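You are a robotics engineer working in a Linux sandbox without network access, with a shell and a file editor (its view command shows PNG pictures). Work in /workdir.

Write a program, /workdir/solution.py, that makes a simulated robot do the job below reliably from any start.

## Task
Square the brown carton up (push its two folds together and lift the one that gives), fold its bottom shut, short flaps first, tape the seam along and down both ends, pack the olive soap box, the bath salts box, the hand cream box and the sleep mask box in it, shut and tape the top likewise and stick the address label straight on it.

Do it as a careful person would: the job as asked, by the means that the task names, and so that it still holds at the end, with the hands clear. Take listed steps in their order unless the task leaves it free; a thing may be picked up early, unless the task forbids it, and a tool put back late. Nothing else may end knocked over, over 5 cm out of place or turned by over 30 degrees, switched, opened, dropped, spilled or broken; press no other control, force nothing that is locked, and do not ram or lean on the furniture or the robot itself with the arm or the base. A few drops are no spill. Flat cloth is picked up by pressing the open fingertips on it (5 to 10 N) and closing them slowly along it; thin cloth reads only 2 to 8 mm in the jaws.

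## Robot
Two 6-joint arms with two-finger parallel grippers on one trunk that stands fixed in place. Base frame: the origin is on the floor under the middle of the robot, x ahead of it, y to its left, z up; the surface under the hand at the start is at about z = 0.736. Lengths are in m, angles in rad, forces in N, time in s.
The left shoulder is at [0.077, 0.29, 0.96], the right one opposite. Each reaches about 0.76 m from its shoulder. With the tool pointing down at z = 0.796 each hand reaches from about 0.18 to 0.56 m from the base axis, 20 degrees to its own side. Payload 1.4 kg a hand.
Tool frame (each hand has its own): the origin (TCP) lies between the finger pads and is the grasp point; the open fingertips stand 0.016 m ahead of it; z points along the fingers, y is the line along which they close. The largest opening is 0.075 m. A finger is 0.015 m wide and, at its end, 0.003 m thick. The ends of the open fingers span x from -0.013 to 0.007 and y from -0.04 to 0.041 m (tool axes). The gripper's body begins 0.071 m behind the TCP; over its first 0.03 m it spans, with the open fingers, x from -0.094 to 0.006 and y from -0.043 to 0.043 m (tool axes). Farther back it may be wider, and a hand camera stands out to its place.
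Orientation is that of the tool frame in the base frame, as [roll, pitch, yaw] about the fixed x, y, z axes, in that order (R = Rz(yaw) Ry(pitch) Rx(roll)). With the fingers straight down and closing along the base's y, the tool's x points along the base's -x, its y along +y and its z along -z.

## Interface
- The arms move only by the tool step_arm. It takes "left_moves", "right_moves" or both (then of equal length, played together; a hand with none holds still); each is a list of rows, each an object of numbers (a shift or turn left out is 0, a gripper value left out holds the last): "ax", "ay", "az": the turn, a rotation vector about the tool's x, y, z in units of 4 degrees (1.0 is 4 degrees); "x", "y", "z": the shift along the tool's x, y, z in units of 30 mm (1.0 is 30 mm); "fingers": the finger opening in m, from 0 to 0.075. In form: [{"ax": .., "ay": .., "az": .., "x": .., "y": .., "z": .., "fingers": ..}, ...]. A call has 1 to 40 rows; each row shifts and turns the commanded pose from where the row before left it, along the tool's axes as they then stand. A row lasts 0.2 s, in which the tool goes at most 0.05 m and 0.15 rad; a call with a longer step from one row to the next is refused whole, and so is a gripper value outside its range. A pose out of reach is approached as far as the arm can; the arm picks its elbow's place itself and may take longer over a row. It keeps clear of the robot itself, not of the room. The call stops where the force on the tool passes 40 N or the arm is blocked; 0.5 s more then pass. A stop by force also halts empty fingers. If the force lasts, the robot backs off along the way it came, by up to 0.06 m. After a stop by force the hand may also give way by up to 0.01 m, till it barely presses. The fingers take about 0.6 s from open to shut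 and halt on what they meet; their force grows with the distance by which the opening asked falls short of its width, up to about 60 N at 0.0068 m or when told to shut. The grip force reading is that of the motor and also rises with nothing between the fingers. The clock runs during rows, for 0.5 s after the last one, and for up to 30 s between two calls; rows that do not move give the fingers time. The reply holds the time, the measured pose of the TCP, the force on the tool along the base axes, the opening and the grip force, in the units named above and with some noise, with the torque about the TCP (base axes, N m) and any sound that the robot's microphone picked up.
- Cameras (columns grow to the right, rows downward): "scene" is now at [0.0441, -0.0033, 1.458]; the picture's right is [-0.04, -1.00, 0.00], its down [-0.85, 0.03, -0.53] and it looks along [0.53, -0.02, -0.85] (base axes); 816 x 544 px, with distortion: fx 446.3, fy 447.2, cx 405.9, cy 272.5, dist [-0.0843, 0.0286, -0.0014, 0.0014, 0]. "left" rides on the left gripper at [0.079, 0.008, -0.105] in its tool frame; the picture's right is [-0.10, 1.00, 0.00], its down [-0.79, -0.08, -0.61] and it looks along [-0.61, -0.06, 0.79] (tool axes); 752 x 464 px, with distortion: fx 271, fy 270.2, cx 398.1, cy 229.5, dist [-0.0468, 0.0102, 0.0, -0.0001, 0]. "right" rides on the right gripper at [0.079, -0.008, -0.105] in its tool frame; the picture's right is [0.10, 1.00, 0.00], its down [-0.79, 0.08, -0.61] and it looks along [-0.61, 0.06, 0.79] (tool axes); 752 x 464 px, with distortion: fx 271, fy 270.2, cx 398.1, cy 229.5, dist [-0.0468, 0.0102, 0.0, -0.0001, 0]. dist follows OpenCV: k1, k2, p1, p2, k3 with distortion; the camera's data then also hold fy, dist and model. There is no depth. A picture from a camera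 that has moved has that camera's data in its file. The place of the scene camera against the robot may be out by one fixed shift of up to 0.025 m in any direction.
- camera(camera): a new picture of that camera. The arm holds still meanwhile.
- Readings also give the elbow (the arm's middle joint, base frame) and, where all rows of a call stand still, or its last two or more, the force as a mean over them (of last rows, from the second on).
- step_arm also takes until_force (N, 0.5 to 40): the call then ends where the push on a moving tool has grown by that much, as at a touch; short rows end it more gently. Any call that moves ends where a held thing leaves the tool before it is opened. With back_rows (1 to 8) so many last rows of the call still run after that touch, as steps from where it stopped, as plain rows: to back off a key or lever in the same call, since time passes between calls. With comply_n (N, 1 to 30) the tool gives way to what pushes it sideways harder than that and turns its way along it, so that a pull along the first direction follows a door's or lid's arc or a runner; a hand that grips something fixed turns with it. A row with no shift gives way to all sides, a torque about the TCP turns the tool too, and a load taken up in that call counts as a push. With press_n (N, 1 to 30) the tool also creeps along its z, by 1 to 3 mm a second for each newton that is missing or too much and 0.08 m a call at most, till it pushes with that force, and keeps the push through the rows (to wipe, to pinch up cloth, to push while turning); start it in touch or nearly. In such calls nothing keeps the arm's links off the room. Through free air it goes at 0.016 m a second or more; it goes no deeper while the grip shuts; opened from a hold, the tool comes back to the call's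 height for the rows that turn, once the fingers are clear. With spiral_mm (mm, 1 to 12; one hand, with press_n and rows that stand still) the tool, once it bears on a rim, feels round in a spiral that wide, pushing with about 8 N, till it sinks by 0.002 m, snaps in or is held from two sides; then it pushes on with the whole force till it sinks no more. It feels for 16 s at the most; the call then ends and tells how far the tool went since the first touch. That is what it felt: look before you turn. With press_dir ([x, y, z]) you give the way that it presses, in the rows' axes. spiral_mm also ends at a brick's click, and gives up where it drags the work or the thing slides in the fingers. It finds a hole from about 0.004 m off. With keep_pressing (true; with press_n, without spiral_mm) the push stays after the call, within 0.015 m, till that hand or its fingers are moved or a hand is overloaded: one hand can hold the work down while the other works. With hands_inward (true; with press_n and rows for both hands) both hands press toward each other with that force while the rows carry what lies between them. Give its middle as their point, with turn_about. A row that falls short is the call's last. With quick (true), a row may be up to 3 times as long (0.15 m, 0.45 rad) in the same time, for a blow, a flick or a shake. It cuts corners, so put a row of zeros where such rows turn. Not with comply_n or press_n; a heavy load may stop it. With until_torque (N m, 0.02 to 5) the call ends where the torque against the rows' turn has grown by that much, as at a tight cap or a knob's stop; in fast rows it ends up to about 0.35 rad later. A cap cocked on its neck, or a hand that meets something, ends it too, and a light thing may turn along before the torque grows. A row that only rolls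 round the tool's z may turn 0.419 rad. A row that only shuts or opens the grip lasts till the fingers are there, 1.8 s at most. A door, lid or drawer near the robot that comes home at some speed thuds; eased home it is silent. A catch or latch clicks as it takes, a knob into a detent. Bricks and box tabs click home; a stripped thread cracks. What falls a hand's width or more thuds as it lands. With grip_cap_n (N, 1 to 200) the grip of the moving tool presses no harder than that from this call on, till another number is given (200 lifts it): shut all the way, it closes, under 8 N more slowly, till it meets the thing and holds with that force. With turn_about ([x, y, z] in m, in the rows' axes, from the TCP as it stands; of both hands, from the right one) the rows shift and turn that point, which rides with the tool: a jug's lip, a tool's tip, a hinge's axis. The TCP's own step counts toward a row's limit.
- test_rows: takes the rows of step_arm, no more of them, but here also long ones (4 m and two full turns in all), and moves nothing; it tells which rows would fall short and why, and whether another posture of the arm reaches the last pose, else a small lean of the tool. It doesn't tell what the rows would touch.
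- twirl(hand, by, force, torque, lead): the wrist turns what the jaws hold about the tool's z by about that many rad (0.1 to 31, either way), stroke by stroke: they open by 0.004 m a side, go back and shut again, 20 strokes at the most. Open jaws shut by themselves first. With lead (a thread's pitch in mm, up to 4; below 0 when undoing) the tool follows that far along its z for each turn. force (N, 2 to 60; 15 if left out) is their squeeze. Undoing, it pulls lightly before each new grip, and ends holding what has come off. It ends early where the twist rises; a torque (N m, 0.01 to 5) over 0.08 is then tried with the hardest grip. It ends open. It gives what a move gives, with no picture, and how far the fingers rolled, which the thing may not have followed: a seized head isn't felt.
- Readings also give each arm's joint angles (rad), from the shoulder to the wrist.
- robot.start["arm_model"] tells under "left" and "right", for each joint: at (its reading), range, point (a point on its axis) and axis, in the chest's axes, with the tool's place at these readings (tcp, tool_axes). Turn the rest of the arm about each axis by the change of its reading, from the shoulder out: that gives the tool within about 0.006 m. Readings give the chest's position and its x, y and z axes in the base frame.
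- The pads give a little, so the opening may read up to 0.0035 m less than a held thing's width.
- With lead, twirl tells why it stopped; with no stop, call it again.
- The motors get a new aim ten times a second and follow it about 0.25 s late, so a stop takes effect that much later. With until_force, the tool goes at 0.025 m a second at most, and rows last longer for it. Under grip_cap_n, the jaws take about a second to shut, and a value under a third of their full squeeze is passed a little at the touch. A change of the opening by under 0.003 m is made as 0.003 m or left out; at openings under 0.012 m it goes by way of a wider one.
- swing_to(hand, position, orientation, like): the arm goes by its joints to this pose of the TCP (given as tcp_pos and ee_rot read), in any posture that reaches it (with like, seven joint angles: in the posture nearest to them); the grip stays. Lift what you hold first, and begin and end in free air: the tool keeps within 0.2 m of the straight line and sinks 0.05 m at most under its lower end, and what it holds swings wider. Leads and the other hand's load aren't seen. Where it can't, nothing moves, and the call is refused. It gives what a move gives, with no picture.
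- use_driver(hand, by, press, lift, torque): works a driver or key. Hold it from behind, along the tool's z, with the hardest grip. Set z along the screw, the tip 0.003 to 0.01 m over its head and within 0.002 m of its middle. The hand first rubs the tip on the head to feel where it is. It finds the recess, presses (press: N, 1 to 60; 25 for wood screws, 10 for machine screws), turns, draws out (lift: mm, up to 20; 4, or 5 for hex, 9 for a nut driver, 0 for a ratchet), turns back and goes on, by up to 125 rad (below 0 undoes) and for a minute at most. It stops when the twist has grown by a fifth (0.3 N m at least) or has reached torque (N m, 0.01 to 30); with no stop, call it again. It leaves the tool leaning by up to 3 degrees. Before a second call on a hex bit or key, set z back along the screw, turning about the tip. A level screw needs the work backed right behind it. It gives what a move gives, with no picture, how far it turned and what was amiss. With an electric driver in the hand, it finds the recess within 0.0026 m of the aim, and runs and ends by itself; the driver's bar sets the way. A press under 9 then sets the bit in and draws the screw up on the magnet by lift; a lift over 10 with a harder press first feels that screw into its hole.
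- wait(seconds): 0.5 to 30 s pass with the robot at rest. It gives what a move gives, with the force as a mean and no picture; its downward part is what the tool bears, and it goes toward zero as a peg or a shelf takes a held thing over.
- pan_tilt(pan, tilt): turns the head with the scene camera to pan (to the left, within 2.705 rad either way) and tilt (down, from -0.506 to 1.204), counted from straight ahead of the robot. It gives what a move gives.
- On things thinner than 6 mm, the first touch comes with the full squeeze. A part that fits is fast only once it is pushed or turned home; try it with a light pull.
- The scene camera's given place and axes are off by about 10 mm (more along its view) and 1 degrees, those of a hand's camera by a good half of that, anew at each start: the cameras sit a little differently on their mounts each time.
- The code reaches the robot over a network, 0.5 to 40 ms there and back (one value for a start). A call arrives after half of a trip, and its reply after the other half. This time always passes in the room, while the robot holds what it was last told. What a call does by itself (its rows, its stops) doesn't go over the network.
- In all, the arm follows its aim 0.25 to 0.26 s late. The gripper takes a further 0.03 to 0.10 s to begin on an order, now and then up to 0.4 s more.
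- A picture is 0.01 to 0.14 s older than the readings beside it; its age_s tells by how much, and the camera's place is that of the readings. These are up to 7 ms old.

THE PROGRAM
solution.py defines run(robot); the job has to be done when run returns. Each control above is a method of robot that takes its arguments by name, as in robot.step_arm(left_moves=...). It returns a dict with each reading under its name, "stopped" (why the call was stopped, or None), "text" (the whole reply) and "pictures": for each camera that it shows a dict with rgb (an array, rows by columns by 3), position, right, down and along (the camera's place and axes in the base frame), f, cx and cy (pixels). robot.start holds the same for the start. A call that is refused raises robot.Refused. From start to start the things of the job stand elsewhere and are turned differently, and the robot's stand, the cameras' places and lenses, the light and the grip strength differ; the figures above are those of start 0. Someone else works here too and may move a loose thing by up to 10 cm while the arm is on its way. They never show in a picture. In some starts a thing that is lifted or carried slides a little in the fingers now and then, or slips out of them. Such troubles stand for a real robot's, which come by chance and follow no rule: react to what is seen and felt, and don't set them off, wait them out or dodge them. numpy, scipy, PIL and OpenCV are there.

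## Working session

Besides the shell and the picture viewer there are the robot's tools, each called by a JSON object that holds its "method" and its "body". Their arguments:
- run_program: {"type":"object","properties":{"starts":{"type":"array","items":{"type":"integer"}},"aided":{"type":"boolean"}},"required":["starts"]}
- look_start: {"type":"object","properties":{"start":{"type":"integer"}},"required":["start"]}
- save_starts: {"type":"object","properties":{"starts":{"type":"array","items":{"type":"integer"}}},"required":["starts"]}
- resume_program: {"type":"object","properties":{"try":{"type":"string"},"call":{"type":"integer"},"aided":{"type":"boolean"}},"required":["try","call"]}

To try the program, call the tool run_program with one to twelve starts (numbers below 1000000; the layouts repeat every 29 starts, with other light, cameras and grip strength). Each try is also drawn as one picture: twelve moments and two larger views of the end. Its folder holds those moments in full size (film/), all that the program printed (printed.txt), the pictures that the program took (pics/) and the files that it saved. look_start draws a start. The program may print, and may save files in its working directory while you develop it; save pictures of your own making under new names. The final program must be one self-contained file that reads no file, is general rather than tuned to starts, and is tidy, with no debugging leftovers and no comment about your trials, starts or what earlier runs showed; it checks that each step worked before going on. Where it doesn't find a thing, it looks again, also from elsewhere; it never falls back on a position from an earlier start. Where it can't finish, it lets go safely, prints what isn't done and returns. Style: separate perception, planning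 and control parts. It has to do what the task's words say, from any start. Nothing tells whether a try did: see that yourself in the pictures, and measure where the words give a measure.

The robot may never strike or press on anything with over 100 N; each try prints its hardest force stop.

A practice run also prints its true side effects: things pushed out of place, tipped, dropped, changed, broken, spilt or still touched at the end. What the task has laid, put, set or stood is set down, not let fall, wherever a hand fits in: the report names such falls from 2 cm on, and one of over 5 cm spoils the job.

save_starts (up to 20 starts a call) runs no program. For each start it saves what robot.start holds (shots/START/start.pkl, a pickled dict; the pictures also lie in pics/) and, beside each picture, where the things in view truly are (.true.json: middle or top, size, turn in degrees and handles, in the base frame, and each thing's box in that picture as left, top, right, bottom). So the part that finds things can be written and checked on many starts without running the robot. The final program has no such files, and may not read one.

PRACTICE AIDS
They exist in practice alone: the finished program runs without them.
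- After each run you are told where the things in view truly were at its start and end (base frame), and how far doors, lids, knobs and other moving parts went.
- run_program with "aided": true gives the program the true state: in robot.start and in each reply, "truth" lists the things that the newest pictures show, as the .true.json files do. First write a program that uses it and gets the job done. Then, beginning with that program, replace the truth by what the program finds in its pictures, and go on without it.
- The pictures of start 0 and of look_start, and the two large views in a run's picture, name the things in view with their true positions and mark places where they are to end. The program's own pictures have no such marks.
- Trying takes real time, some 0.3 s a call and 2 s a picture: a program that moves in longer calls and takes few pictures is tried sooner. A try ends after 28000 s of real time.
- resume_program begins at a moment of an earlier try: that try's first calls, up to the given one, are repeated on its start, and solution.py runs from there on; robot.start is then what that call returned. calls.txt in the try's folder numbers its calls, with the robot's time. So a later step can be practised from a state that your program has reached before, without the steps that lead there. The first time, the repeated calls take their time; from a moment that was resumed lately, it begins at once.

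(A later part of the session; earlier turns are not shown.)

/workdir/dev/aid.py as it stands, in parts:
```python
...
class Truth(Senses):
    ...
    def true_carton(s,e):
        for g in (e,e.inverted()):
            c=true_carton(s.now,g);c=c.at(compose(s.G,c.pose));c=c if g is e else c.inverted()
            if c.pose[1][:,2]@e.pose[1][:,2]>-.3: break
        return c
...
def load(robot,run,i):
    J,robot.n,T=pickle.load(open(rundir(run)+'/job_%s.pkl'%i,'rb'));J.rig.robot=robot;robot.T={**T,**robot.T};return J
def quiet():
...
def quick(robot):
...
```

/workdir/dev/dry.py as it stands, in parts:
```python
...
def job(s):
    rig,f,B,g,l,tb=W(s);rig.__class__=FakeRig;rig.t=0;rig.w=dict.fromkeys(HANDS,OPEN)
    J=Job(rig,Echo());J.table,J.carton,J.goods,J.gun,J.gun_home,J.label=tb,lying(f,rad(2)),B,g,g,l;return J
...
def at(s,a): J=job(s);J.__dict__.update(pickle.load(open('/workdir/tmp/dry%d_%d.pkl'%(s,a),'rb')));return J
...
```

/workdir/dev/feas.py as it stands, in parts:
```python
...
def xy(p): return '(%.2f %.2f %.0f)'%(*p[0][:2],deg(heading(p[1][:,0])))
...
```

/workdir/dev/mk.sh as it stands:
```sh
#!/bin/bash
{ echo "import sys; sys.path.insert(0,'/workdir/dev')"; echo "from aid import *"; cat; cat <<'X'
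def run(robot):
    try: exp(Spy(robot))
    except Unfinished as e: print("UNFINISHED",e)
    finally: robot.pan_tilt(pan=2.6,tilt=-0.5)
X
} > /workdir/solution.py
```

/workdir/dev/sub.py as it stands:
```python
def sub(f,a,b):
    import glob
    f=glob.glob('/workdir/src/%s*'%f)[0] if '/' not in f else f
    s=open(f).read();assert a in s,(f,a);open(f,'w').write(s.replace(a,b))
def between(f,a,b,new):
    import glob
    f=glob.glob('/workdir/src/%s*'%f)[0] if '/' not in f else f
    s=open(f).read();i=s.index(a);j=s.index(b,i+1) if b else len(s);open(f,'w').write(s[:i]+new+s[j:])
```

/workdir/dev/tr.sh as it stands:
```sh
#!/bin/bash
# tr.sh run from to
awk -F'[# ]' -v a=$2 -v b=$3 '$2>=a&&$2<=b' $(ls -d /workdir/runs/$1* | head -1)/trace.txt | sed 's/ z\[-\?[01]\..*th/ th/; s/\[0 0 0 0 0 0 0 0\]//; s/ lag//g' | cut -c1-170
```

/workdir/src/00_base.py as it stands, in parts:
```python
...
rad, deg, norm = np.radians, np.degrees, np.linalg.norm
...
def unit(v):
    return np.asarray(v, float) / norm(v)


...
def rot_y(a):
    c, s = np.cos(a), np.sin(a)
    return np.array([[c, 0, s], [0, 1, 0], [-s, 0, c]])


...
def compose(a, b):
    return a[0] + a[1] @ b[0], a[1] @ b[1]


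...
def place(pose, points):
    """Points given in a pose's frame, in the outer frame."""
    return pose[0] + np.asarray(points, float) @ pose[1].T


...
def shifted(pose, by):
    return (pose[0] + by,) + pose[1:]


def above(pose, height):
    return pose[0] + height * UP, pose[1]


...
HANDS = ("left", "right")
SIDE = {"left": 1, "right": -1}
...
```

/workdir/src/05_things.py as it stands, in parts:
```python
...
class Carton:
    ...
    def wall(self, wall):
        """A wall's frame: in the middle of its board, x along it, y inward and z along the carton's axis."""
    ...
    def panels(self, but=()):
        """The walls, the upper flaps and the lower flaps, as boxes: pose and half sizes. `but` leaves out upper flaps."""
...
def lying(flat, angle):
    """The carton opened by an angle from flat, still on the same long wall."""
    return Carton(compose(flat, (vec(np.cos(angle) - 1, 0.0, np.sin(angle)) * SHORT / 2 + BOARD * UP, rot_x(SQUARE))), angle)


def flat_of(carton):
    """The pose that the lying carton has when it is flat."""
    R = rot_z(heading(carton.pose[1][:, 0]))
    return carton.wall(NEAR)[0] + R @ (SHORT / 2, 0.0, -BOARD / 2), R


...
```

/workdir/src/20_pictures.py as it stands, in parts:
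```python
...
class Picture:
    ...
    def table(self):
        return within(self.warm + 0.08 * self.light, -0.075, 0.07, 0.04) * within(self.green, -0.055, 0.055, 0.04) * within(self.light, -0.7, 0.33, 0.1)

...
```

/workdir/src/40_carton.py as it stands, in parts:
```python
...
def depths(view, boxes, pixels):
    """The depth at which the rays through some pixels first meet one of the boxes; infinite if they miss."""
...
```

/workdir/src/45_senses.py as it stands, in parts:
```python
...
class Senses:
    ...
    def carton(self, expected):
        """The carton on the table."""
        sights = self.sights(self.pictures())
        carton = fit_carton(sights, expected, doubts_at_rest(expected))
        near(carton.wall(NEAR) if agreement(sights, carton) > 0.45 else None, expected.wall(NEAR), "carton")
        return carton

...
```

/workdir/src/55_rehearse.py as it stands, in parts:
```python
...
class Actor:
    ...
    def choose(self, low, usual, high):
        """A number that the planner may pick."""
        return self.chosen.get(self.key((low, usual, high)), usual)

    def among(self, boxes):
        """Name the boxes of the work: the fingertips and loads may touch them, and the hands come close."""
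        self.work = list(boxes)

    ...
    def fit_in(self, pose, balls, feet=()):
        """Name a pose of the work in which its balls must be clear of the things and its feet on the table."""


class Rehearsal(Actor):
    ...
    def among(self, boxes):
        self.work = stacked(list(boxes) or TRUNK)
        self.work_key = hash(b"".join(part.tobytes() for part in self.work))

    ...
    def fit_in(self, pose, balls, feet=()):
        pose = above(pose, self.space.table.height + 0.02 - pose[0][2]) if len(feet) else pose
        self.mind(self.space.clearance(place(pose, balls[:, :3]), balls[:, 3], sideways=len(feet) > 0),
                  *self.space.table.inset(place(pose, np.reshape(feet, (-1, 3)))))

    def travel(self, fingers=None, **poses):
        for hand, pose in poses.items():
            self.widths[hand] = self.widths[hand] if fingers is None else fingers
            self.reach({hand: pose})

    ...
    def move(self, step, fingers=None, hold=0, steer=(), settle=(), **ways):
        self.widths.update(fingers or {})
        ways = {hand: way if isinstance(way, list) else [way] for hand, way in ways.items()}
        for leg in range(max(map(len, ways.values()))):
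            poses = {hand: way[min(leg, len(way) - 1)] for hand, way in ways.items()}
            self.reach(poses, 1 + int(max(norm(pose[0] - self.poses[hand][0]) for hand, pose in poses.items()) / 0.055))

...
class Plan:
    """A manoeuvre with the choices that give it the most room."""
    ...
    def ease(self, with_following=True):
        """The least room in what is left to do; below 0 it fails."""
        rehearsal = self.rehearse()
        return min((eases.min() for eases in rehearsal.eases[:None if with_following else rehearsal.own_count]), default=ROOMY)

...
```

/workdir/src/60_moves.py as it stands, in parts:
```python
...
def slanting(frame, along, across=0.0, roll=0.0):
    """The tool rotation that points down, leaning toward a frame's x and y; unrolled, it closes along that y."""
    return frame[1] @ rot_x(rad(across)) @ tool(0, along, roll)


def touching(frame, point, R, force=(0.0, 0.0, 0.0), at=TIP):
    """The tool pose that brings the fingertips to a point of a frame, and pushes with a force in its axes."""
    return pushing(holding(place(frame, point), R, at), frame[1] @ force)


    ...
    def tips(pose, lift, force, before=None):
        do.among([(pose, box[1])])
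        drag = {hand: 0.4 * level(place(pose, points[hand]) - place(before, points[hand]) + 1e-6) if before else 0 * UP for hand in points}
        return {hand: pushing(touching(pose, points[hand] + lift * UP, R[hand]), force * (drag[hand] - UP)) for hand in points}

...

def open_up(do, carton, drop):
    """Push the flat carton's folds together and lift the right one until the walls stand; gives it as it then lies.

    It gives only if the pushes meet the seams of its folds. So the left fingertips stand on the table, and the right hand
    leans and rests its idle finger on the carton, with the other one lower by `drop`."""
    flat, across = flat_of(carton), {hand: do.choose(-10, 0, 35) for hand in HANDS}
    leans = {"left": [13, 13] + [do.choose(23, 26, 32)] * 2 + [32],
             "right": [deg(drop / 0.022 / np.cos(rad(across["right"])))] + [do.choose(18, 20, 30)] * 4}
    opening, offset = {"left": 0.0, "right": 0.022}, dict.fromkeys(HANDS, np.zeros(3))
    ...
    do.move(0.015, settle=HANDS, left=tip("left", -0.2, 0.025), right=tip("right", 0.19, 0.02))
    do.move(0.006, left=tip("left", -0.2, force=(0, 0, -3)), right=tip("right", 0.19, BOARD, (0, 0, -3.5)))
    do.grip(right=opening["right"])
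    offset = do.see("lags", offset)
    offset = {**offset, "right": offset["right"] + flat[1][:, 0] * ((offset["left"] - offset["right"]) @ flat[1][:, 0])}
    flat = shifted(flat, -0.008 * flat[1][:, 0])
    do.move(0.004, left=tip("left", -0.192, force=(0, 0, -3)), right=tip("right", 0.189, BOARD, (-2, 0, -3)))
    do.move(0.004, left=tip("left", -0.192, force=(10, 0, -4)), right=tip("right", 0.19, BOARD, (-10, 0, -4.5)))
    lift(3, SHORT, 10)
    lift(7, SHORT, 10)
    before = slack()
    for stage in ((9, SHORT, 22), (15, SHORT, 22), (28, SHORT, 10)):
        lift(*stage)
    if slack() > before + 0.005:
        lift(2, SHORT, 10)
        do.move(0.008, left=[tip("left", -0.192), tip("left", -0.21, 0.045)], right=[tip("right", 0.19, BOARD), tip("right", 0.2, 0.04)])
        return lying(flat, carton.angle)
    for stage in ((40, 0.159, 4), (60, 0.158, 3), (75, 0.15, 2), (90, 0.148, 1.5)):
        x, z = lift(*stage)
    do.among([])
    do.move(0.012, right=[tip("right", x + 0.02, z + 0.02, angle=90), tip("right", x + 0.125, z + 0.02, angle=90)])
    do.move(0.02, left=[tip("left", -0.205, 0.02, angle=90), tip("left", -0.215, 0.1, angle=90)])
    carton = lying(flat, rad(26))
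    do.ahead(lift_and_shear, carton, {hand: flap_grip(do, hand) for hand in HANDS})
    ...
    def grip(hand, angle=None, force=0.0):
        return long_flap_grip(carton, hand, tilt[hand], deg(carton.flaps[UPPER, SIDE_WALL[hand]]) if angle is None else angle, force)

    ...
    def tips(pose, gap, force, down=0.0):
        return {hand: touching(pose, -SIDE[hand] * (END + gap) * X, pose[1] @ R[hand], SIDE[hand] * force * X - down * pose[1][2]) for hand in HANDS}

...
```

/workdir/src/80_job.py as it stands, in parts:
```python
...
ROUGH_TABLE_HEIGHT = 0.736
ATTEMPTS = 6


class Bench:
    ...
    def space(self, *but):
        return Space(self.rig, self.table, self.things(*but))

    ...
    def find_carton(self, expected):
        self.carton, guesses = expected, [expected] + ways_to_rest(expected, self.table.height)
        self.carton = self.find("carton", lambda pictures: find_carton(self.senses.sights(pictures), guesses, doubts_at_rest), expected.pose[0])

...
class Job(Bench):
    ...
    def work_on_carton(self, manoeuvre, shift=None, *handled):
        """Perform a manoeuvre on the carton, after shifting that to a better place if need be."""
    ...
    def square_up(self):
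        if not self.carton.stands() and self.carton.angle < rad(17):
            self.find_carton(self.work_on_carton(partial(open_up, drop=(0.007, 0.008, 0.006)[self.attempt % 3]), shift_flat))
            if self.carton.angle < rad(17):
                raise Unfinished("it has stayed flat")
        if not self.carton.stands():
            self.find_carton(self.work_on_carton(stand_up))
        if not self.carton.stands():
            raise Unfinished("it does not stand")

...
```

```bash
cd /workdir && for a in "0 54 80" "0 191 212" "12 54 78"; do set -- $a; echo "-- $a"; dev/tr.sh 081_start$1 $2 $3 | grep -v "rest:" | sed 's/open_up/o/'; done
```

```text
-- 0 54 80
#55 o:102 l[-2 2 -6] P[-1 1 2] w0.0 C[413 -247 743] y-104 th2 
#56 o:102 l[0 -1 0] P[0 1 2] w0.0 C[413 -247 743] y-104 th2 
#57 o:103 r[-2 0 -1] P[0 0 1] w34.0 C[413 -247 743] y-104 th2 
#58 o:103 r[-1 -1 0] P[0 0 0] w34.0 C[413 -247 743] y-104 th2 
#61 carton d[0 0 0] r[-1 0 0] th2 up[1 1 -1 0] lo[0 0 0 0] ERR d[0 0 0] r[-1 0 0] th0 up[0 1 -1 0] lo[0 0 0 0] ag0.94
#62 o:105 l[2 -2 5] P[0 0 1] w0.0 r[1 -2 1] P[0 0 0] w34.0 C[413 -247 743] y-104 th2 
#63 o:105 l[-1 0 -1] P[0 0 1] w0.0 r[-3 3 -3] P[0 0 2] w34.0 C[413 -247 743] y-104 th2 
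#64 o:105 r[0 -1 -1] P[0 0 2] w34.0 C[413 -247 743] y-104 th2 
#65 o:106 l[-7 6 0] P[1 -1 -4] w0.0 r[-2 -2 1] P[1 0 -3] w33.8 C[413 -247 743] y-104 th2 
#66 o:107 r[-1 -3 -1] P[0 0 -2] w22.1 C[413 -248 744] y-104 th2 
#67 o:111 l[0 0 1] P[0 0 -3] w0.0 r[0 1 0] P[1 2 -1] w21.8 C[416 -235 744] y-104 th2 
#68 o:112 l[-1 -2 1] P[-3 -9 -4] w0.0 r[-1 5 0] P[2 9 -3] w22.5 C[416 -234 744] y-105 th2 
#69 lift:93 l[-1 -2 2] P[-3 -9 -3] w0.0 r[0 5 2] P[2 9 0] w22.5 C[417 -234 748] y-104 th2 
#70 lift:93 l[-1 -2 1] P[-3 -9 -3] w0.0 r[0 4 2] P[3 9 0] w22.5 C[417 -234 754] y-104 th2 
#71 lift:93 l[-2 -4 2] P[-6 -21 -3] w0.0 r[1 6 4] P[6 21 -2] w23.3 C[417 -232 757] y-104 th2 
#72 lift:93 l[-2 -4 2] P[-6 -21 -3] w0.0 r[2 4 3] P[5 20 -2] w23.3 C[418 -232 764] y-104 th2 
#73 lift:93 l[-1 -2 1] P[-2 -10 -3] w0.0 r[5 -6 2] P[2 10 -2] w22.7 C[421 -230 781] y-103 th2 
#74 lift:93 l[-3 -1 1] P[-2 -9 -3] w0.0 r[-2 6 1] P[2 9 2] w22.5 C[415 -232 746] y-104 th2 
#75 o:120 l[-1 0 -2] P[0 0 1] w0.0 r[2 -3 3] P[1 0 -1] w21.8 C[416 -232 743] y-104 th2 
#80 find carton d[-6 0 1] r[-1 0 0] th2 up[2 0 -1 0] lo[0 0 0 0] ERR d[1 -1 0] r[-1 0 0] th-0 up[0 0 -1 0] lo[0 0 0 0] ag0.93
-- 0 191 212
#191 find box d[2 -3 0] r[0 0 0] ERR d[0 0 1] r[0 0 0]
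#192 o:102 l[0 0 1] P[0 0 0] w0.0 C[418 -219 743] y-105 th2 
#193 o:103 r[-1 -1 -3] P[0 0 1] w34.0 C[418 -219 743] y-105 th2 
#194 o:103 r[1 -1 0] P[0 0 1] w34.0 C[418 -219 743] y-105 th2 
#197 carton d[-1 2 0] r[0 0 0] th2 up[3 1 0 0] lo[0 0 0 0] ERR d[0 0 0] r[-1 0 0] th0 up[3 1 0 0] lo[0 0 0 0] ag0.92
#198 o:105 l[-1 2 -1] P[0 0 0] w0.0 r[1 0 2] P[0 0 1] w34.0 C[418 -220 743] y-105 th2 
#199 o:105 l[-2 -1 -1] P[0 0 1] w0.0 r[-2 1 -2] P[0 0 1] w34.0 C[418 -220 743] y-105 th2 
#200 o:105 l[3 -1 2] P[0 0 0] w0.0 r[2 -1 -1] P[0 0 2] w34.0 C[418 -220 743] y-105 th2 
#201 o:106 l[-4 4 2] P[2 -2 -6] w0.0 r[-2 -1 0] P[0 0 -2] w34.0 C[418 -220 743] y-105 th2 
#202 o:107 r[-2 -1 0] P[0 0 -2] w22.1 C[418 -220 744] y-105 th2 
#203 o:111 l[0 0 1] P[1 0 -4] w0.0 r[-1 1 0] P[0 2 -2] w22.1 C[425 -210 744] y-107 th2 
#204 o:112 l[-2 -4 1] P[-2 -9 -4] w0.0 r[0 3 0] P[2 9 -3] w22.5 C[425 -210 744] y-107 th2 
#205 lift:93 l[-2 -3 1] P[-2 -9 -3] w0.0 r[0 3 1] P[3 9 0] w22.7 C[426 -210 748] y-107 th2 
#206 lift:93 l[-2 -3 1] P[-2 -9 -3] w0.0 r[-1 2 0] P[2 9 1] w22.7 C[426 -210 753] y-107 th2 
#207 lift:93 l[-4 -5 1] P[-6 -20 -3] w0.0 r[4 5 4] P[6 20 -2] w23.3 C[427 -209 758] y-106 th12 
#208 lift:93 l[-4 -5 1] P[-6 -20 -3] w0.0 r[3 5 4] P[6 20 -3] w23.3 C[428 -207 765] y-106 th18 
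#209 lift:93 l[-3 -3 1] P[-2 -9 -3] w0.0 r[2 4 2] P[2 9 -1] w22.5 C[429 -201 781] y-107 th30 
#210 lift:93 l[-3 -2 1] P[0 -4 -3] w0.0 r[-1 0 0] P[1 4 0] w22.3 C[430 -194 792] y-107 th38 
#211 lift:93 l[-3 -1 1] P[0 -2 -2] w0.0 r[0 -1 1] P[1 3 -1] w22.1 C[436 -176 810] y-107 th59 
#212 lift:93 l[-2 0 1] P[0 -2 -3] w0.0 r[3 -7 9] P[2 4 -5] w22.1 C[441 -160 819] y-107 th72 
-- 12 54 78
#55 o:102 l[1 0 0] P[-1 1 1] w0.0 C[532 -284 748] y-80 th2 
#56 o:103 r[-1 0 -1] P[0 0 1] w34.0 C[532 -284 748] y-80 th2 
#59 carton d[1 -1 -1] r[-1 0 0] th1 up[2 1 0 -1] lo[0 0 0 0] ERR d[1 -1 -1] r[-1 0 0] th-1 up[2 1 0 -1] lo[0 0 0 0] ag0.89
#60 o:105 l[-1 3 -2] P[0 0 1] w0.0 r[-1 -1 -3] P[-1 0 1] w34.0 C[532 -284 748] y-80 th2 
#61 o:105 l[-1 0 -1] P[-1 1 2] w0.0 r[-2 2 -1] P[0 0 1] w34.0 C[532 -284 748] y-80 th2 
#62 o:105 r[0 0 -4] P[-1 0 2] w34.0 C[532 -284 748] y-80 th2 
#63 o:106 l[-6 4 -3] P[1 -1 -3] w0.0 r[-4 0 0] P[1 0 -3] w33.8 C[532 -284 748] y-80 th2 
#64 o:107 r[-4 -1 -1] P[0 0 -2] w21.9 C[532 -284 749] y-80 th2 
#65 o:111 l[0 0 1] P[1 -1 -4] w0.0 r[1 0 1] P[-1 2 -2] w21.9 C[530 -272 749] y-80 th2 
#66 o:112 l[-1 -1 2] P[2 -10 -4] w0.0 r[-4 7 0] P[-1 9 -3] w22.5 C[529 -269 749] y-80 th2 
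#67 lift:93 l[-1 -1 2] P[2 -10 -3] w0.0 r[-3 7 -7] P[-3 8 3] w22.8 C[530 -269 749] y-80 th2 
#68 lift:93 l[-1 -1 1] P[2 -10 -3] w0.0 r[-2 6 -2] P[-2 9 0] w22.5 C[530 -269 757] y-80 th2 
#69 lift:93 l[-2 -1 2] P[4 -22 -4] w0.0 r[-4 10 -1] P[-4 20 0] w23.7 C[528 -268 760] y-81 th2 
#70 lift:93 l[-2 -1 2] P[4 -22 -4] w0.0 r[-5 7 -2] P[-4 20 -1] w23.7 C[527 -267 767] y-81 th2 
#71 lift:93 l[-2 0 2] P[2 -10 -3] w0.0 r[-4 -3 -5] P[-1 10 0] w22.8 C[527 -265 782] y-81 th2 
#72 lift:93 l[-1 -1 1] P[2 -10 -3] w0.0 r[-3 6 -2] P[-1 9 1] w22.5 C[530 -269 750] y-80 th2 
#73 o:120 l[-2 0 -1] P[0 0 1] w0.0 r[1 -1 1] P[0 0 0] w21.9 C[530 -269 748] y-80 th2 
#78 find carton d[-5 -6 -6] r[-1 0 1] th-2 up[-1 0 0 0] lo[0 0 0 0] ERR d[3 -6 -6] r[-1 0 1] th-4 up[-1 0 0 0] lo[0 0 0 0] ag0.81
```

```bash
cd /workdir; ls old; for s in 2 12 20 27 9; do echo "-- $s"; grep -E "open_up:(106|107|112)|lift:93" runs/081_start$s/trace.txt | awk '/open_up:106/{n=0} {n++} n==2||n==3||n==4||n==7' | sed 's/open_up/o/; s/ lag//g; s/ z\[.*th/ th/; s/\[[-0-9 ]*\]$//' | cut -c1-140; done
```

```text
dev_v1.py
src_v1
-- 2
#68 o:107 r[-4 1 0] P[0 0 -2] w22.2 C[524 -197 748] y-97 th2 
#70 o:112 l[-3 -3 2] P[-1 -9 -3] w0.0 r[-2 5 0] P[1 9 -3] w22.4 C[525 -184 748] y-97 th2 
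#71 lift:93 l[-3 -4 1] P[-1 -9 -1] w0.0 r[-1 5 -2] P[1 9 1] w22.7 C[525 -185 751] y-97 th2 
#74 lift:93 l[-3 -4 2] P[-3 -21 -1] w0.0 r[-5 5 -3] P[3 21 -1] w23.5 C[524 -182 766] y-98 th2 
#117 o:107 r[-3 0 0] P[0 0 -2] w21.8 C[524 -181 748] y-97 th2 
#119 o:112 l[-2 -3 1] P[-2 -9 -2] w0.0 r[0 6 0] P[1 9 -2] w22.7 C[526 -171 748] y-98 th2 
#120 lift:93 l[-2 -3 1] P[-2 -9 -1] w0.0 r[-3 6 -1] P[1 9 1] w22.7 C[525 -171 751] y-98 th2 
#123 lift:93 l[-3 -5 2] P[-4 -21 -2] w0.0 r[-4 6 1] P[3 21 -2] w23.5 C[525 -168 768] y-98 th2 
#188 o:107 r[-2 1 2] P[0 0 -3] w22.9 C[524 -171 748] y-98 th2 
#190 o:112 l[-2 -4 1] P[-2 -9 -2] w0.0 r[-1 4 0] P[1 9 -3] w22.7 C[526 -159 748] y-98 th2 
#191 lift:93 l[-2 -4 1] P[-2 -9 -2] w0.0 r[-1 4 -2] P[2 10 1] w22.7 C[525 -159 751] y-98 th2 
#194 lift:93 l[-3 -6 2] P[-4 -21 -2] w0.0 r[-3 7 1] P[3 21 -1] w23.5 C[525 -155 768] y-98 th17 
-- 12
#64 o:107 r[-4 -1 -1] P[0 0 -2] w21.9 C[532 -284 749] y-80 th2 
#66 o:112 l[-1 -1 2] P[2 -10 -4] w0.0 r[-4 7 0] P[-1 9 -3] w22.5 C[529 -269 749] y-80 th2 
#67 lift:93 l[-1 -1 2] P[2 -10 -3] w0.0 r[-3 7 -7] P[-3 8 3] w22.8 C[530 -269 749] y-80 th2 
#70 lift:93 l[-2 -1 2] P[4 -22 -4] w0.0 r[-5 7 -2] P[-4 20 -1] w23.7 C[527 -267 767] y-81 th2 
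#129 o:107 r[2 -2 2] P[0 0 -2] w21.6 C[530 -269 749] y-80 th2 
#131 o:112 l[-2 -1 1] P[2 -10 -3] w0.0 r[-5 6 1] P[-1 9 -3] w22.5 C[528 -255 748] y-81 th2 
#132 lift:93 l[-2 -1 1] P[2 -10 -3] w0.0 r[-1 7 2] P[-2 8 1] w22.8 C[530 -255 752] y-80 th2 
#135 lift:93 l[-3 -2 2] P[4 -22 -4] w0.0 r[-2 8 2] P[-4 20 -1] w23.7 C[528 -253 769] y-81 th2 
#178 o:107 r[-4 -2 4] P[0 0 -3] w22.1 C[531 -255 749] y-80 th2 
#180 o:112 l[-3 -3 2] P[2 -9 -3] w0.0 r[-3 5 0] P[-3 9 -2] w22.8 C[529 -243 749] y-81 th2 
#181 lift:93 l[1 -15 5] P[1 -7 -2] w0.0 r[-10 21 2] P[-1 7 0] w21.9 C[532 -256 749] y-82 th2 
#222 o:107 r[2 -2 5] P[0 0 -3] w21.9 C[536 -288 749] y-81 th2 
#224 o:112 l[-3 -3 1] P[2 -10 -4] w0.0 r[-1 6 1] P[-2 9 -3] w22.3 C[535 -274 749] y-82 th2 
#225 lift:93 l[-3 -3 2] P[2 -10 -4] w0.0 r[-1 6 -3] P[-2 9 2] w22.5 C[535 -274 750] y-82 th2 
#228 lift:93 l[-4 -2 2] P[5 -23 -6] w0.0 r[-1 7 -2] P[-4 20 -1] w23.7 C[534 -272 767] y-82 th2 
-- 20
#90 o:107 r[-4 0 -2] P[0 0 -1] w21.9 C[463 -219 742] y-92 th2 
#92 o:112 l[-1 -1 1] P[-2 -9 -3] w0.0 r[-4 9 0] P[-1 8 -2] w22.2 C[464 -201 742] y-93 th2 
#93 lift:93 l[-15 -31 6] P[-1 -5 -1] w0.0 r[-9 36 5] P[0 4 1] w21.9 C[460 -232 742] y-90 th2 
#150 o:107 r[-4 0 -1] P[0 0 -3] w21.6 C[459 -247 742] y-88 th2 
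#152 o:112 l[-3 -4 1] P[0 -10 -4] w0.0 r[0 6 -1] P[-1 9 -2] w22.2 C[458 -233 742] y-87 th2 
#153 lift:93 l[-3 -4 1] P[0 -10 -3] w0.0 r[0 7 -3] P[-2 8 3] w22.6 C[458 -233 744] y-88 th2 
#156 lift:93 l[-3 -4 1] P[0 -22 -4] w0.0 r[-7 9 -4] P[0 21 -1] w23.7 C[454 -231 760] y-88 th15 
-- 27
#110 o:107 r[3 -5 -1] P[0 0 -2] w22.0 C[436 -231 741] y-87 th2 
#112 o:112 l[-1 -3 1] P[0 -9 -3] w0.0 r[2 2 0] P[0 9 -3] w22.4 C[435 -220 741] y-86 th2 
#113 lift:93 l[-1 -3 1] P[0 -10 -2] w0.0 r[-1 2 -2] P[0 9 1] w22.6 C[434 -220 744] y-87 th2 
#116 lift:93 l[-1 -3 2] P[2 -22 -4] w0.0 r[-1 1 0] P[0 21 -2] w23.6 C[434 -219 761] y-87 th2 
#183 o:107 r[4 -3 0] P[0 0 -2] w21.9 C[434 -221 741] y-86 th2 
#185 o:112 l[-2 -14 4] P[1 -8 -4] w0.0 r[1 -8 1] P[0 11 -4] w22.6 C[434 -219 741] y-86 th2 
#186 lift:93 l[-2 -12 3] P[1 -9 -3] w0.0 r[-4 -7 -1] P[0 11 0] w22.8 C[431 -218 743] y-87 th2 
#189 lift:93 l[-3 -11 2] P[0 -19 -1] w0.0 r[-9 -3 5] P[0 23 -4] w23.6 C[429 -213 762] y-87 th17 
-- 9
#294 o:107 r[0 -1 -1] P[0 1 -2] w21.8 C[422 -274 756] y-87 th2 
#296 o:112 l[-2 -2 1] P[1 -9 -3] w0.0 r[0 2 0] P[0 11 -4] w22.7 C[420 -262 756] y-87 th2 
#297 lift:93 l[-2 -2 0] P[1 -9 -2] w0.0 r[-1 2 -3] P[0 11 2] w22.7 C[420 -262 758] y-87 th2 
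#300 lift:93 l[-1 -2 0] P[1 -21 -3] w0.0 r[-1 1 -2] P[-1 23 0] w23.8 C[419 -260 775] y-87 th2 
```

```bash
cd /workdir; grep -n "^TIP" src/00_base.py; cat > tmp/o1.py <<'E'
import sys;sys.path.insert(0,'/workdir/dev')
from dry import *
import warnings;warnings.simplefilter('ignore')
def trace(d):
    L=[];f=open(d+'/trace.pkl','rb')
    while 1:
        try: L.append(pickle.load(f))
        except EOFError: return L
def gaugeof(d):
    import types;m=sys.modules.setdefault('aid',types.ModuleType('aid'))
    if not hasattr(m,'Truth'): m.Truth=type('Truth',(),{})
    return pickle.load(open(sorted(glob.glob(d+'/job_*.pkl'))[0],'rb'))[0].senses.G
if __name__=='__main__':
  for d in sorted(sum((glob.glob('/workdir/runs/%s*'%r) for r in sys.argv[1:]),[])):
    if not os.path.exists(d+'/trace.pkl'): continue
    L=trace(d);G=None
    for i,t in enumerate(L):
        if t['where'].startswith('lift:') and not L[i-1]['where'].startswith('lift:'):
            G=G or gaugeof(d);o={h:[] for h in HANDS}
            for u in [L[i-3]]+L[i-1:i+3]:
                if not u['where'].startswith(('lift','open')): break
                c=true_carton(u['T']);c=c.at(compose(G,c.pose))
                for h in HANDS:
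                    s=SIDE[h];P=u['pose'][h];tips=place(P,[(0,k*(u['w'][h]/2+.003),.016) for k in(-1,1)]+[(0,k*(u['w'][h]/2),.016) for k in(-1,1)])
                    W_=c.wall(NEAR if h=='left' else FAR);seam=place(W_,(-LONG/2,BOARD/2,0))
                    z=np.sort(tips[:,2])-seam[2]
                    o[h].append(z[1] if h=='right' else z[-1])
            R=L[i-1]['pose']['right'][1];th=max(deg(true_carton(u['T']).angle) for u in L[i:i+5])
            print(d.split('/')[-1],t['n'],'R',np.round(np.array(o['right'])*1000,1),'L',np.round(np.array(o['left'])*1000,1),'lean %.0f acr %.0f'%(deg(np.arcsin(abs(R[2,1]))),deg(np.arcsin(R[2,0]))),'Lacr %.0f'%deg(np.arcsin(L[i-1]['pose']['left'][1][2,0])),'OK' if th>8 else '--')
E
python3 tmp/o1.py 06 07 08
```

```text
168:TIP = vec(0.0, 0.0, 0.016)                    # end of the fingers, tool frameTraceback (most recent call last):
  File "/workdir/tmp/o1.py", line 19, in <module>
    G=G or gaugeof(d);o={h:[] for h in HANDS}
           ~~~~~~~^^^
  File "/workdir/tmp/o1.py", line 12, in gaugeof
    return pickle.load(open(sorted(glob.glob(d+'/job_*.pkl'))[0],'rb'))[0].senses.G
                            ~~~~~~~~~~~~~~~~~~~~~~~~~~~~~~~~~^^^
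IndexError: list index out of range
```

```bash
cd /workdir && sed -i "s#if not os.path.exists(d+'/trace.pkl'): continue#if not os.path.exists(d+'/trace.pkl') or not glob.glob(d+'/job_*.pkl'): continue#" tmp/o1.py && python3 tmp/o1.py 07 08
```

```text
070_start1 35 R [0.3 1.3 9.5] L [-12.2 -11.3   5.8] lean 13 acr -14 Lacr -4 --
070_start1 78 R [-0.3  3.2 15.1] L [-11.5 -10.5  20.2] lean 16 acr -16 Lacr -11 --
070_start1 133 R [2.2 2.3 7.7] L [-12.5 -11.3   9.1] lean 11 acr -19 Lacr -0 --
070_start14 19 R [-1.6 -1.2  0.6  0.2 -0.2] L [-10.9 -10.  -10.7 -10.2 -10. ] lean 14 acr -11 Lacr -11 OK
070_start5 18 R [-1.7 -1.2 11.4 24.3] L [-10.1  -9.   -4.9  11.8] lean 14 acr -10 Lacr -25 --
070_start5 59 R [-2.6 -1.8 -1.8 -1.3 -1.3] L [-11.9 -11.1 -11.1 -11.6 -10.8] lean 17 acr -13 Lacr -9 OK
071_start1 39 R [-0.6 -0.1  0.7 -0.  -0.7] L [-10.8 -10.2 -10.   -9.4  -9.3] lean 18 acr -20 Lacr -11 OK
071_start1 83 R [-2.1 -0.7 -0.1 -0.4 -1.1] L [-11.1  -7.1  -6.7  -6.4  -6.1] lean 20 acr -20 Lacr -16 OK
071_start14 21 R [-2.2 -2.4 -1.6 -1.7 -1.6] L [-11.  -10.4 -10.2 -10.   -9.8] lean 18 acr -16 Lacr -11 OK
081_start0 69 R [-2.1 -1.9 -0.8 -0.7 -0.7] L [-9.5 -8.9 -8.3 -9.4 -8.1] lean 19 acr -13 Lacr -23 --
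081_start0 118 R [-2.2 -2.3 -1.6 -1.6 -1.9] L [-9.1 -6.5 -7.  -6.9 -6. ] lean 21 acr -15 Lacr -25 --
081_start0 205 R [-1.5 -1.6 -0.8 -0.8 -0.7] L [-8.5 -7.5 -7.6 -8.  -7.8] lean 16 acr -12 Lacr -33 OK
081_start12 67 R [-1.5 -2.2 -1.5 -0.9 -0.7] L [-13.3 -10.7 -11.3 -11.2 -10.6] lean 19 acr -31 Lacr -15 --
081_start12 132 R [-2.4 -2.8 -0.9 -1.7 -2.2] L [-11.6  -9.3  -9.8  -9.8  -8.8] lean 22 acr -31 Lacr -15 --
081_start12 181 R [-0.8 -0.5  8.7 15. ] L [-13.4 -11.8  -8.5  18.8] lean 16 acr -31 Lacr -15 --
081_start12 225 R [-2.3 -2.  -0.9 -0.9 -1.1] L [-12.8 -11.3 -10.5 -10.7  -9.5] lean 19 acr -27 Lacr -20 --
081_start2 71 R [-2.  -1.9 -1.9 -2.1 -1.7] L [-11.   -9.9  -9.7  -9.1  -8.8] lean 18 acr -8 Lacr -17 --
081_start2 120 R [-3.3 -3.2 -3.2 -2.5 -2.8] L [-9.8 -8.2 -8.1 -8.4 -7.1] lean 21 acr -7 Lacr -17 --
081_start2 191 R [-1.5 -1.1 -2.1 -2.  -1.7] L [-11.   -9.8  -9.   -9.3  -8.7] lean 16 acr -5 Lacr -22 OK
081_start20 93 R [-0.5 -1.2 10.8] L [-9.6 -8.6 -2.2] lean 19 acr -33 Lacr -35 --
081_start20 153 R [-1.5 -2.2 -1.1 -0.9 -1.9] L [-7.3 -6.2 -6.6 -6.6 -6. ] lean 21 acr -34 Lacr -33 OK
081_start27 113 R [-1.9 -1.9 -1.7 -2.1 -2.1] L [-8.6 -7.3 -6.8 -6.8 -6.1] lean 18 acr -2 Lacr -28 --
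081_start27 186 R [-2.6 -2.1 -2.4 -2.6 -2. ] L [-6.5 -2.3 -2.8 -2.4 -1.5] lean 20 acr -2 Lacr -31 OK
081_start9 297 R [-2.7 -2.8 -2.7 -2.7 -2.7] L [-11.7 -11.1 -11.2 -10.9 -10.8] lean 19 acr -9 Lacr -12 --
```

```bash
cd /workdir
cat > tmp/e.py <<'E'
import sys;sys.path.insert(0,'/workdir/dev')
from sub import *
between('60','def open_up(','    lift(3, SHORT, 10)','''def open_up(do, carton, depths):
    """Push the flat carton's folds together and lift the right one until the walls stand; gives it as it then lies.

    It gives only if the fingertips meet its folds just under their seams, by `depths`. So the hands lean, and each rests its
    idle finger on something: the right one on the carton, which tips its left fold up, and the left one on the table."""
    flat, across = flat_of(carton), {hand: do.choose(-10, 0, 35) for hand in HANDS}
    heights = {"left": 0.0107 - depths["left"], "right": 0.0048 + depths["right"]}       # of one fingertip over the other
    leans = {"left": [do.choose(28, 32, 36)] * 2, "right": [19, do.choose(19, 21, 30)]}
    opening = {hand: heights[hand] / np.sin(rad(leans[hand][0])) / np.cos(rad(across[hand])) for hand in HANDS}
    offset, raised = dict.fromkeys(HANDS, np.zeros(3)), heights["left"] + 0.001

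    def tip(hand, x, z=raised, force=(0, 0, 0), angle=0.0):
        R = slanting(flat, SIDE[hand] * np.interp(angle, (0, 7), leans[hand]), across[hand], -90)
        return shifted(touching(flat, (x, 0.0, z), R, force, TIP - opening[hand] / 2 * Y), offset[hand])

    def lift(angle, radius, force):
        x, _, z = vec((LONG - SHORT) / 2, 0.0, BOARD) + rot_y(-rad(angle)) @ (radius, 0.0, -0.008 * angle / 88)
        push = -force * unit((x + FLAT_HALF[0], 0.0, z - raised))
        do.among(lying(flat, rad(angle)).panels()[LEFT::4] if angle > 70 else [])
        do.move(0.008, left=tip("left", -0.192, force=(-push[0], 0, -2.5 - force / 15)), right=tip("right", x, z, push, angle))
        return x, z

    def slack():
        lags = do.see("lags", dict.fromkeys(HANDS, np.zeros(3)))
        return (lags["right"] - lags["left"]) @ flat[1][:, 0]

    do.among([(above(flat, BOARD), vec(*FLAT_HALF[:2], BOARD))])
    do.fit_in(flat, np.zeros((1, 4)), [(-0.23, -0.02, 0.0), (0.19, -0.02, 0.0)])
    do.travel(opening["left"], left=tip("left", -0.2, 0.05))
    do.travel(opening["right"] + 0.012, right=tip("right", 0.19, 0.04))
    flat = flat_of(do.see("carton", carton))
    do.move(0.015, settle=HANDS, left=tip("left", -0.2, 0.03), right=tip("right", 0.19, 0.02))
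    do.move(0.006, left=tip("left", -0.2, force=(0, 0, -3)), right=tip("right", 0.19, BOARD, (0, 0, -3.5)))
    do.grip(right=opening["right"])
    offset = do.see("lags", offset)
    offset = {**offset, "right": offset["right"] + flat[1][:, 0] * ((offset["left"] - offset["right"]) @ flat[1][:, 0])}
    flat = shifted(flat, -0.008 * flat[1][:, 0])
    do.move(0.004, left=tip("left", -0.192, force=(0, 0, -3)), right=tip("right", 0.189, BOARD, (-2, 0, -3)))
    do.move(0.004, left=tip("left", -0.192, force=(10, 0, -4)), right=tip("right", 0.19, BOARD, (-10, 0, -4.5)))
''')
sub('60','''"left": 0.0107 - depths["left"]''','''"left": 0.0091 - depths["left"]''')
sub('60','''heights["left"] + 0.001''','''heights["left"] + 0.0015''')
sub('80','''drop=(0.007, 0.008, 0.006)[self.attempt % 3]''','''depths=dict(zip(HANDS, DEPTHS[self.attempt % 3]))''')
sub('80','''ATTEMPTS = 6
''','''ATTEMPTS = 6
DEPTHS = ((0.0025, 0.0025), (0.002, 0.0018), (0.0032, 0.003))
''')
E
python3 tmp/e.py
dev/mk.sh <<'E'
import inspect
def exp(robot):
    quiet();J=quick(robot)
    src=inspect.getsource(sol.open_up).replace('slack() > before + 0.005','slack()>-1').replace(', (28, SHORT, 10)','').replace('tip("left", -0.21, 0.045)','tip("left", -0.205, 0.045)')
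    exec(compile('\n'*(sol.open_up.__code__.co_firstlineno-1)+src,'/workdir/src/60_moves.py','exec'),sol.__dict__)
    for l,r in ((2.5,2.5),(3.5,3),(1.5,3),(3.5,2),(.5,3.5),(2.5,3.5)):
        try:
            J.work_on_carton(partial(sol.open_up,depths=dict(left=l/1000,right=r/1000)))
        except Unfinished as e: print('Trouble',l,r,e)
        J.find_carton(J.carton)
E
python3 - <<'E'
import sys;sys.path.insert(0,'/workdir/dev')
from dry import *
for s in range(29):
    J=job(s);c=J.carton.at(shifted(J.carton.pose,.05*Y));p=Plan(J.space('carton'),partial(open_up,carton=c,depths=dict(left=.002,right=.002)));print(s,xy(flat_of(J.carton)),round(p.ease(False)*1000),end='; ')
E
```

```text
0 (0.41 -0.25 -104) -15; 1 (0.48 -0.23 -73) -30; 2 (0.52 -0.20 -97) -29; 3 (0.39 -0.35 -98) 4; 4 (0.48 -0.26 -88) -18; 5 (0.51 -0.14 -82) -29; 6 (0.47 -0.26 -72) -48; 7 (0.40 -0.22 -87) -37; 8 (0.45 -0.28 -73) -27; 9 (0.46 -0.27 -0) -162; 10 (0.51 -0.32 -115) -170; 11 (0.52 -0.27 -96) -57; 12 (0.54 -0.28 -80) -69; 13 (0.37 -0.14 -70) 6; 14 (0.41 -0.22 -92) -8; 15 (0.50 -0.30 -98) -35; 16 (0.51 -0.23 -83) -37; 17 (0.48 -0.34 -73) -81; 18 (0.52 -0.24 -93) -16; 19 (0.50 -0.23 -82) -39; 20 (0.46 -0.22 -92) -16; 21 (0.51 -0.12 -110) -110; 22 (0.47 -0.17 -76) -28; 23 (0.41 -0.24 -96) -4; 24 (0.48 -0.15 -91) -24; 25 (0.48 -0.30 -94) -29; 26 (0.46 -0.18 -90) -14; 27 (0.46 -0.29 -114) -96; 28 (0.48 -0.29 -81) -29; 
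```

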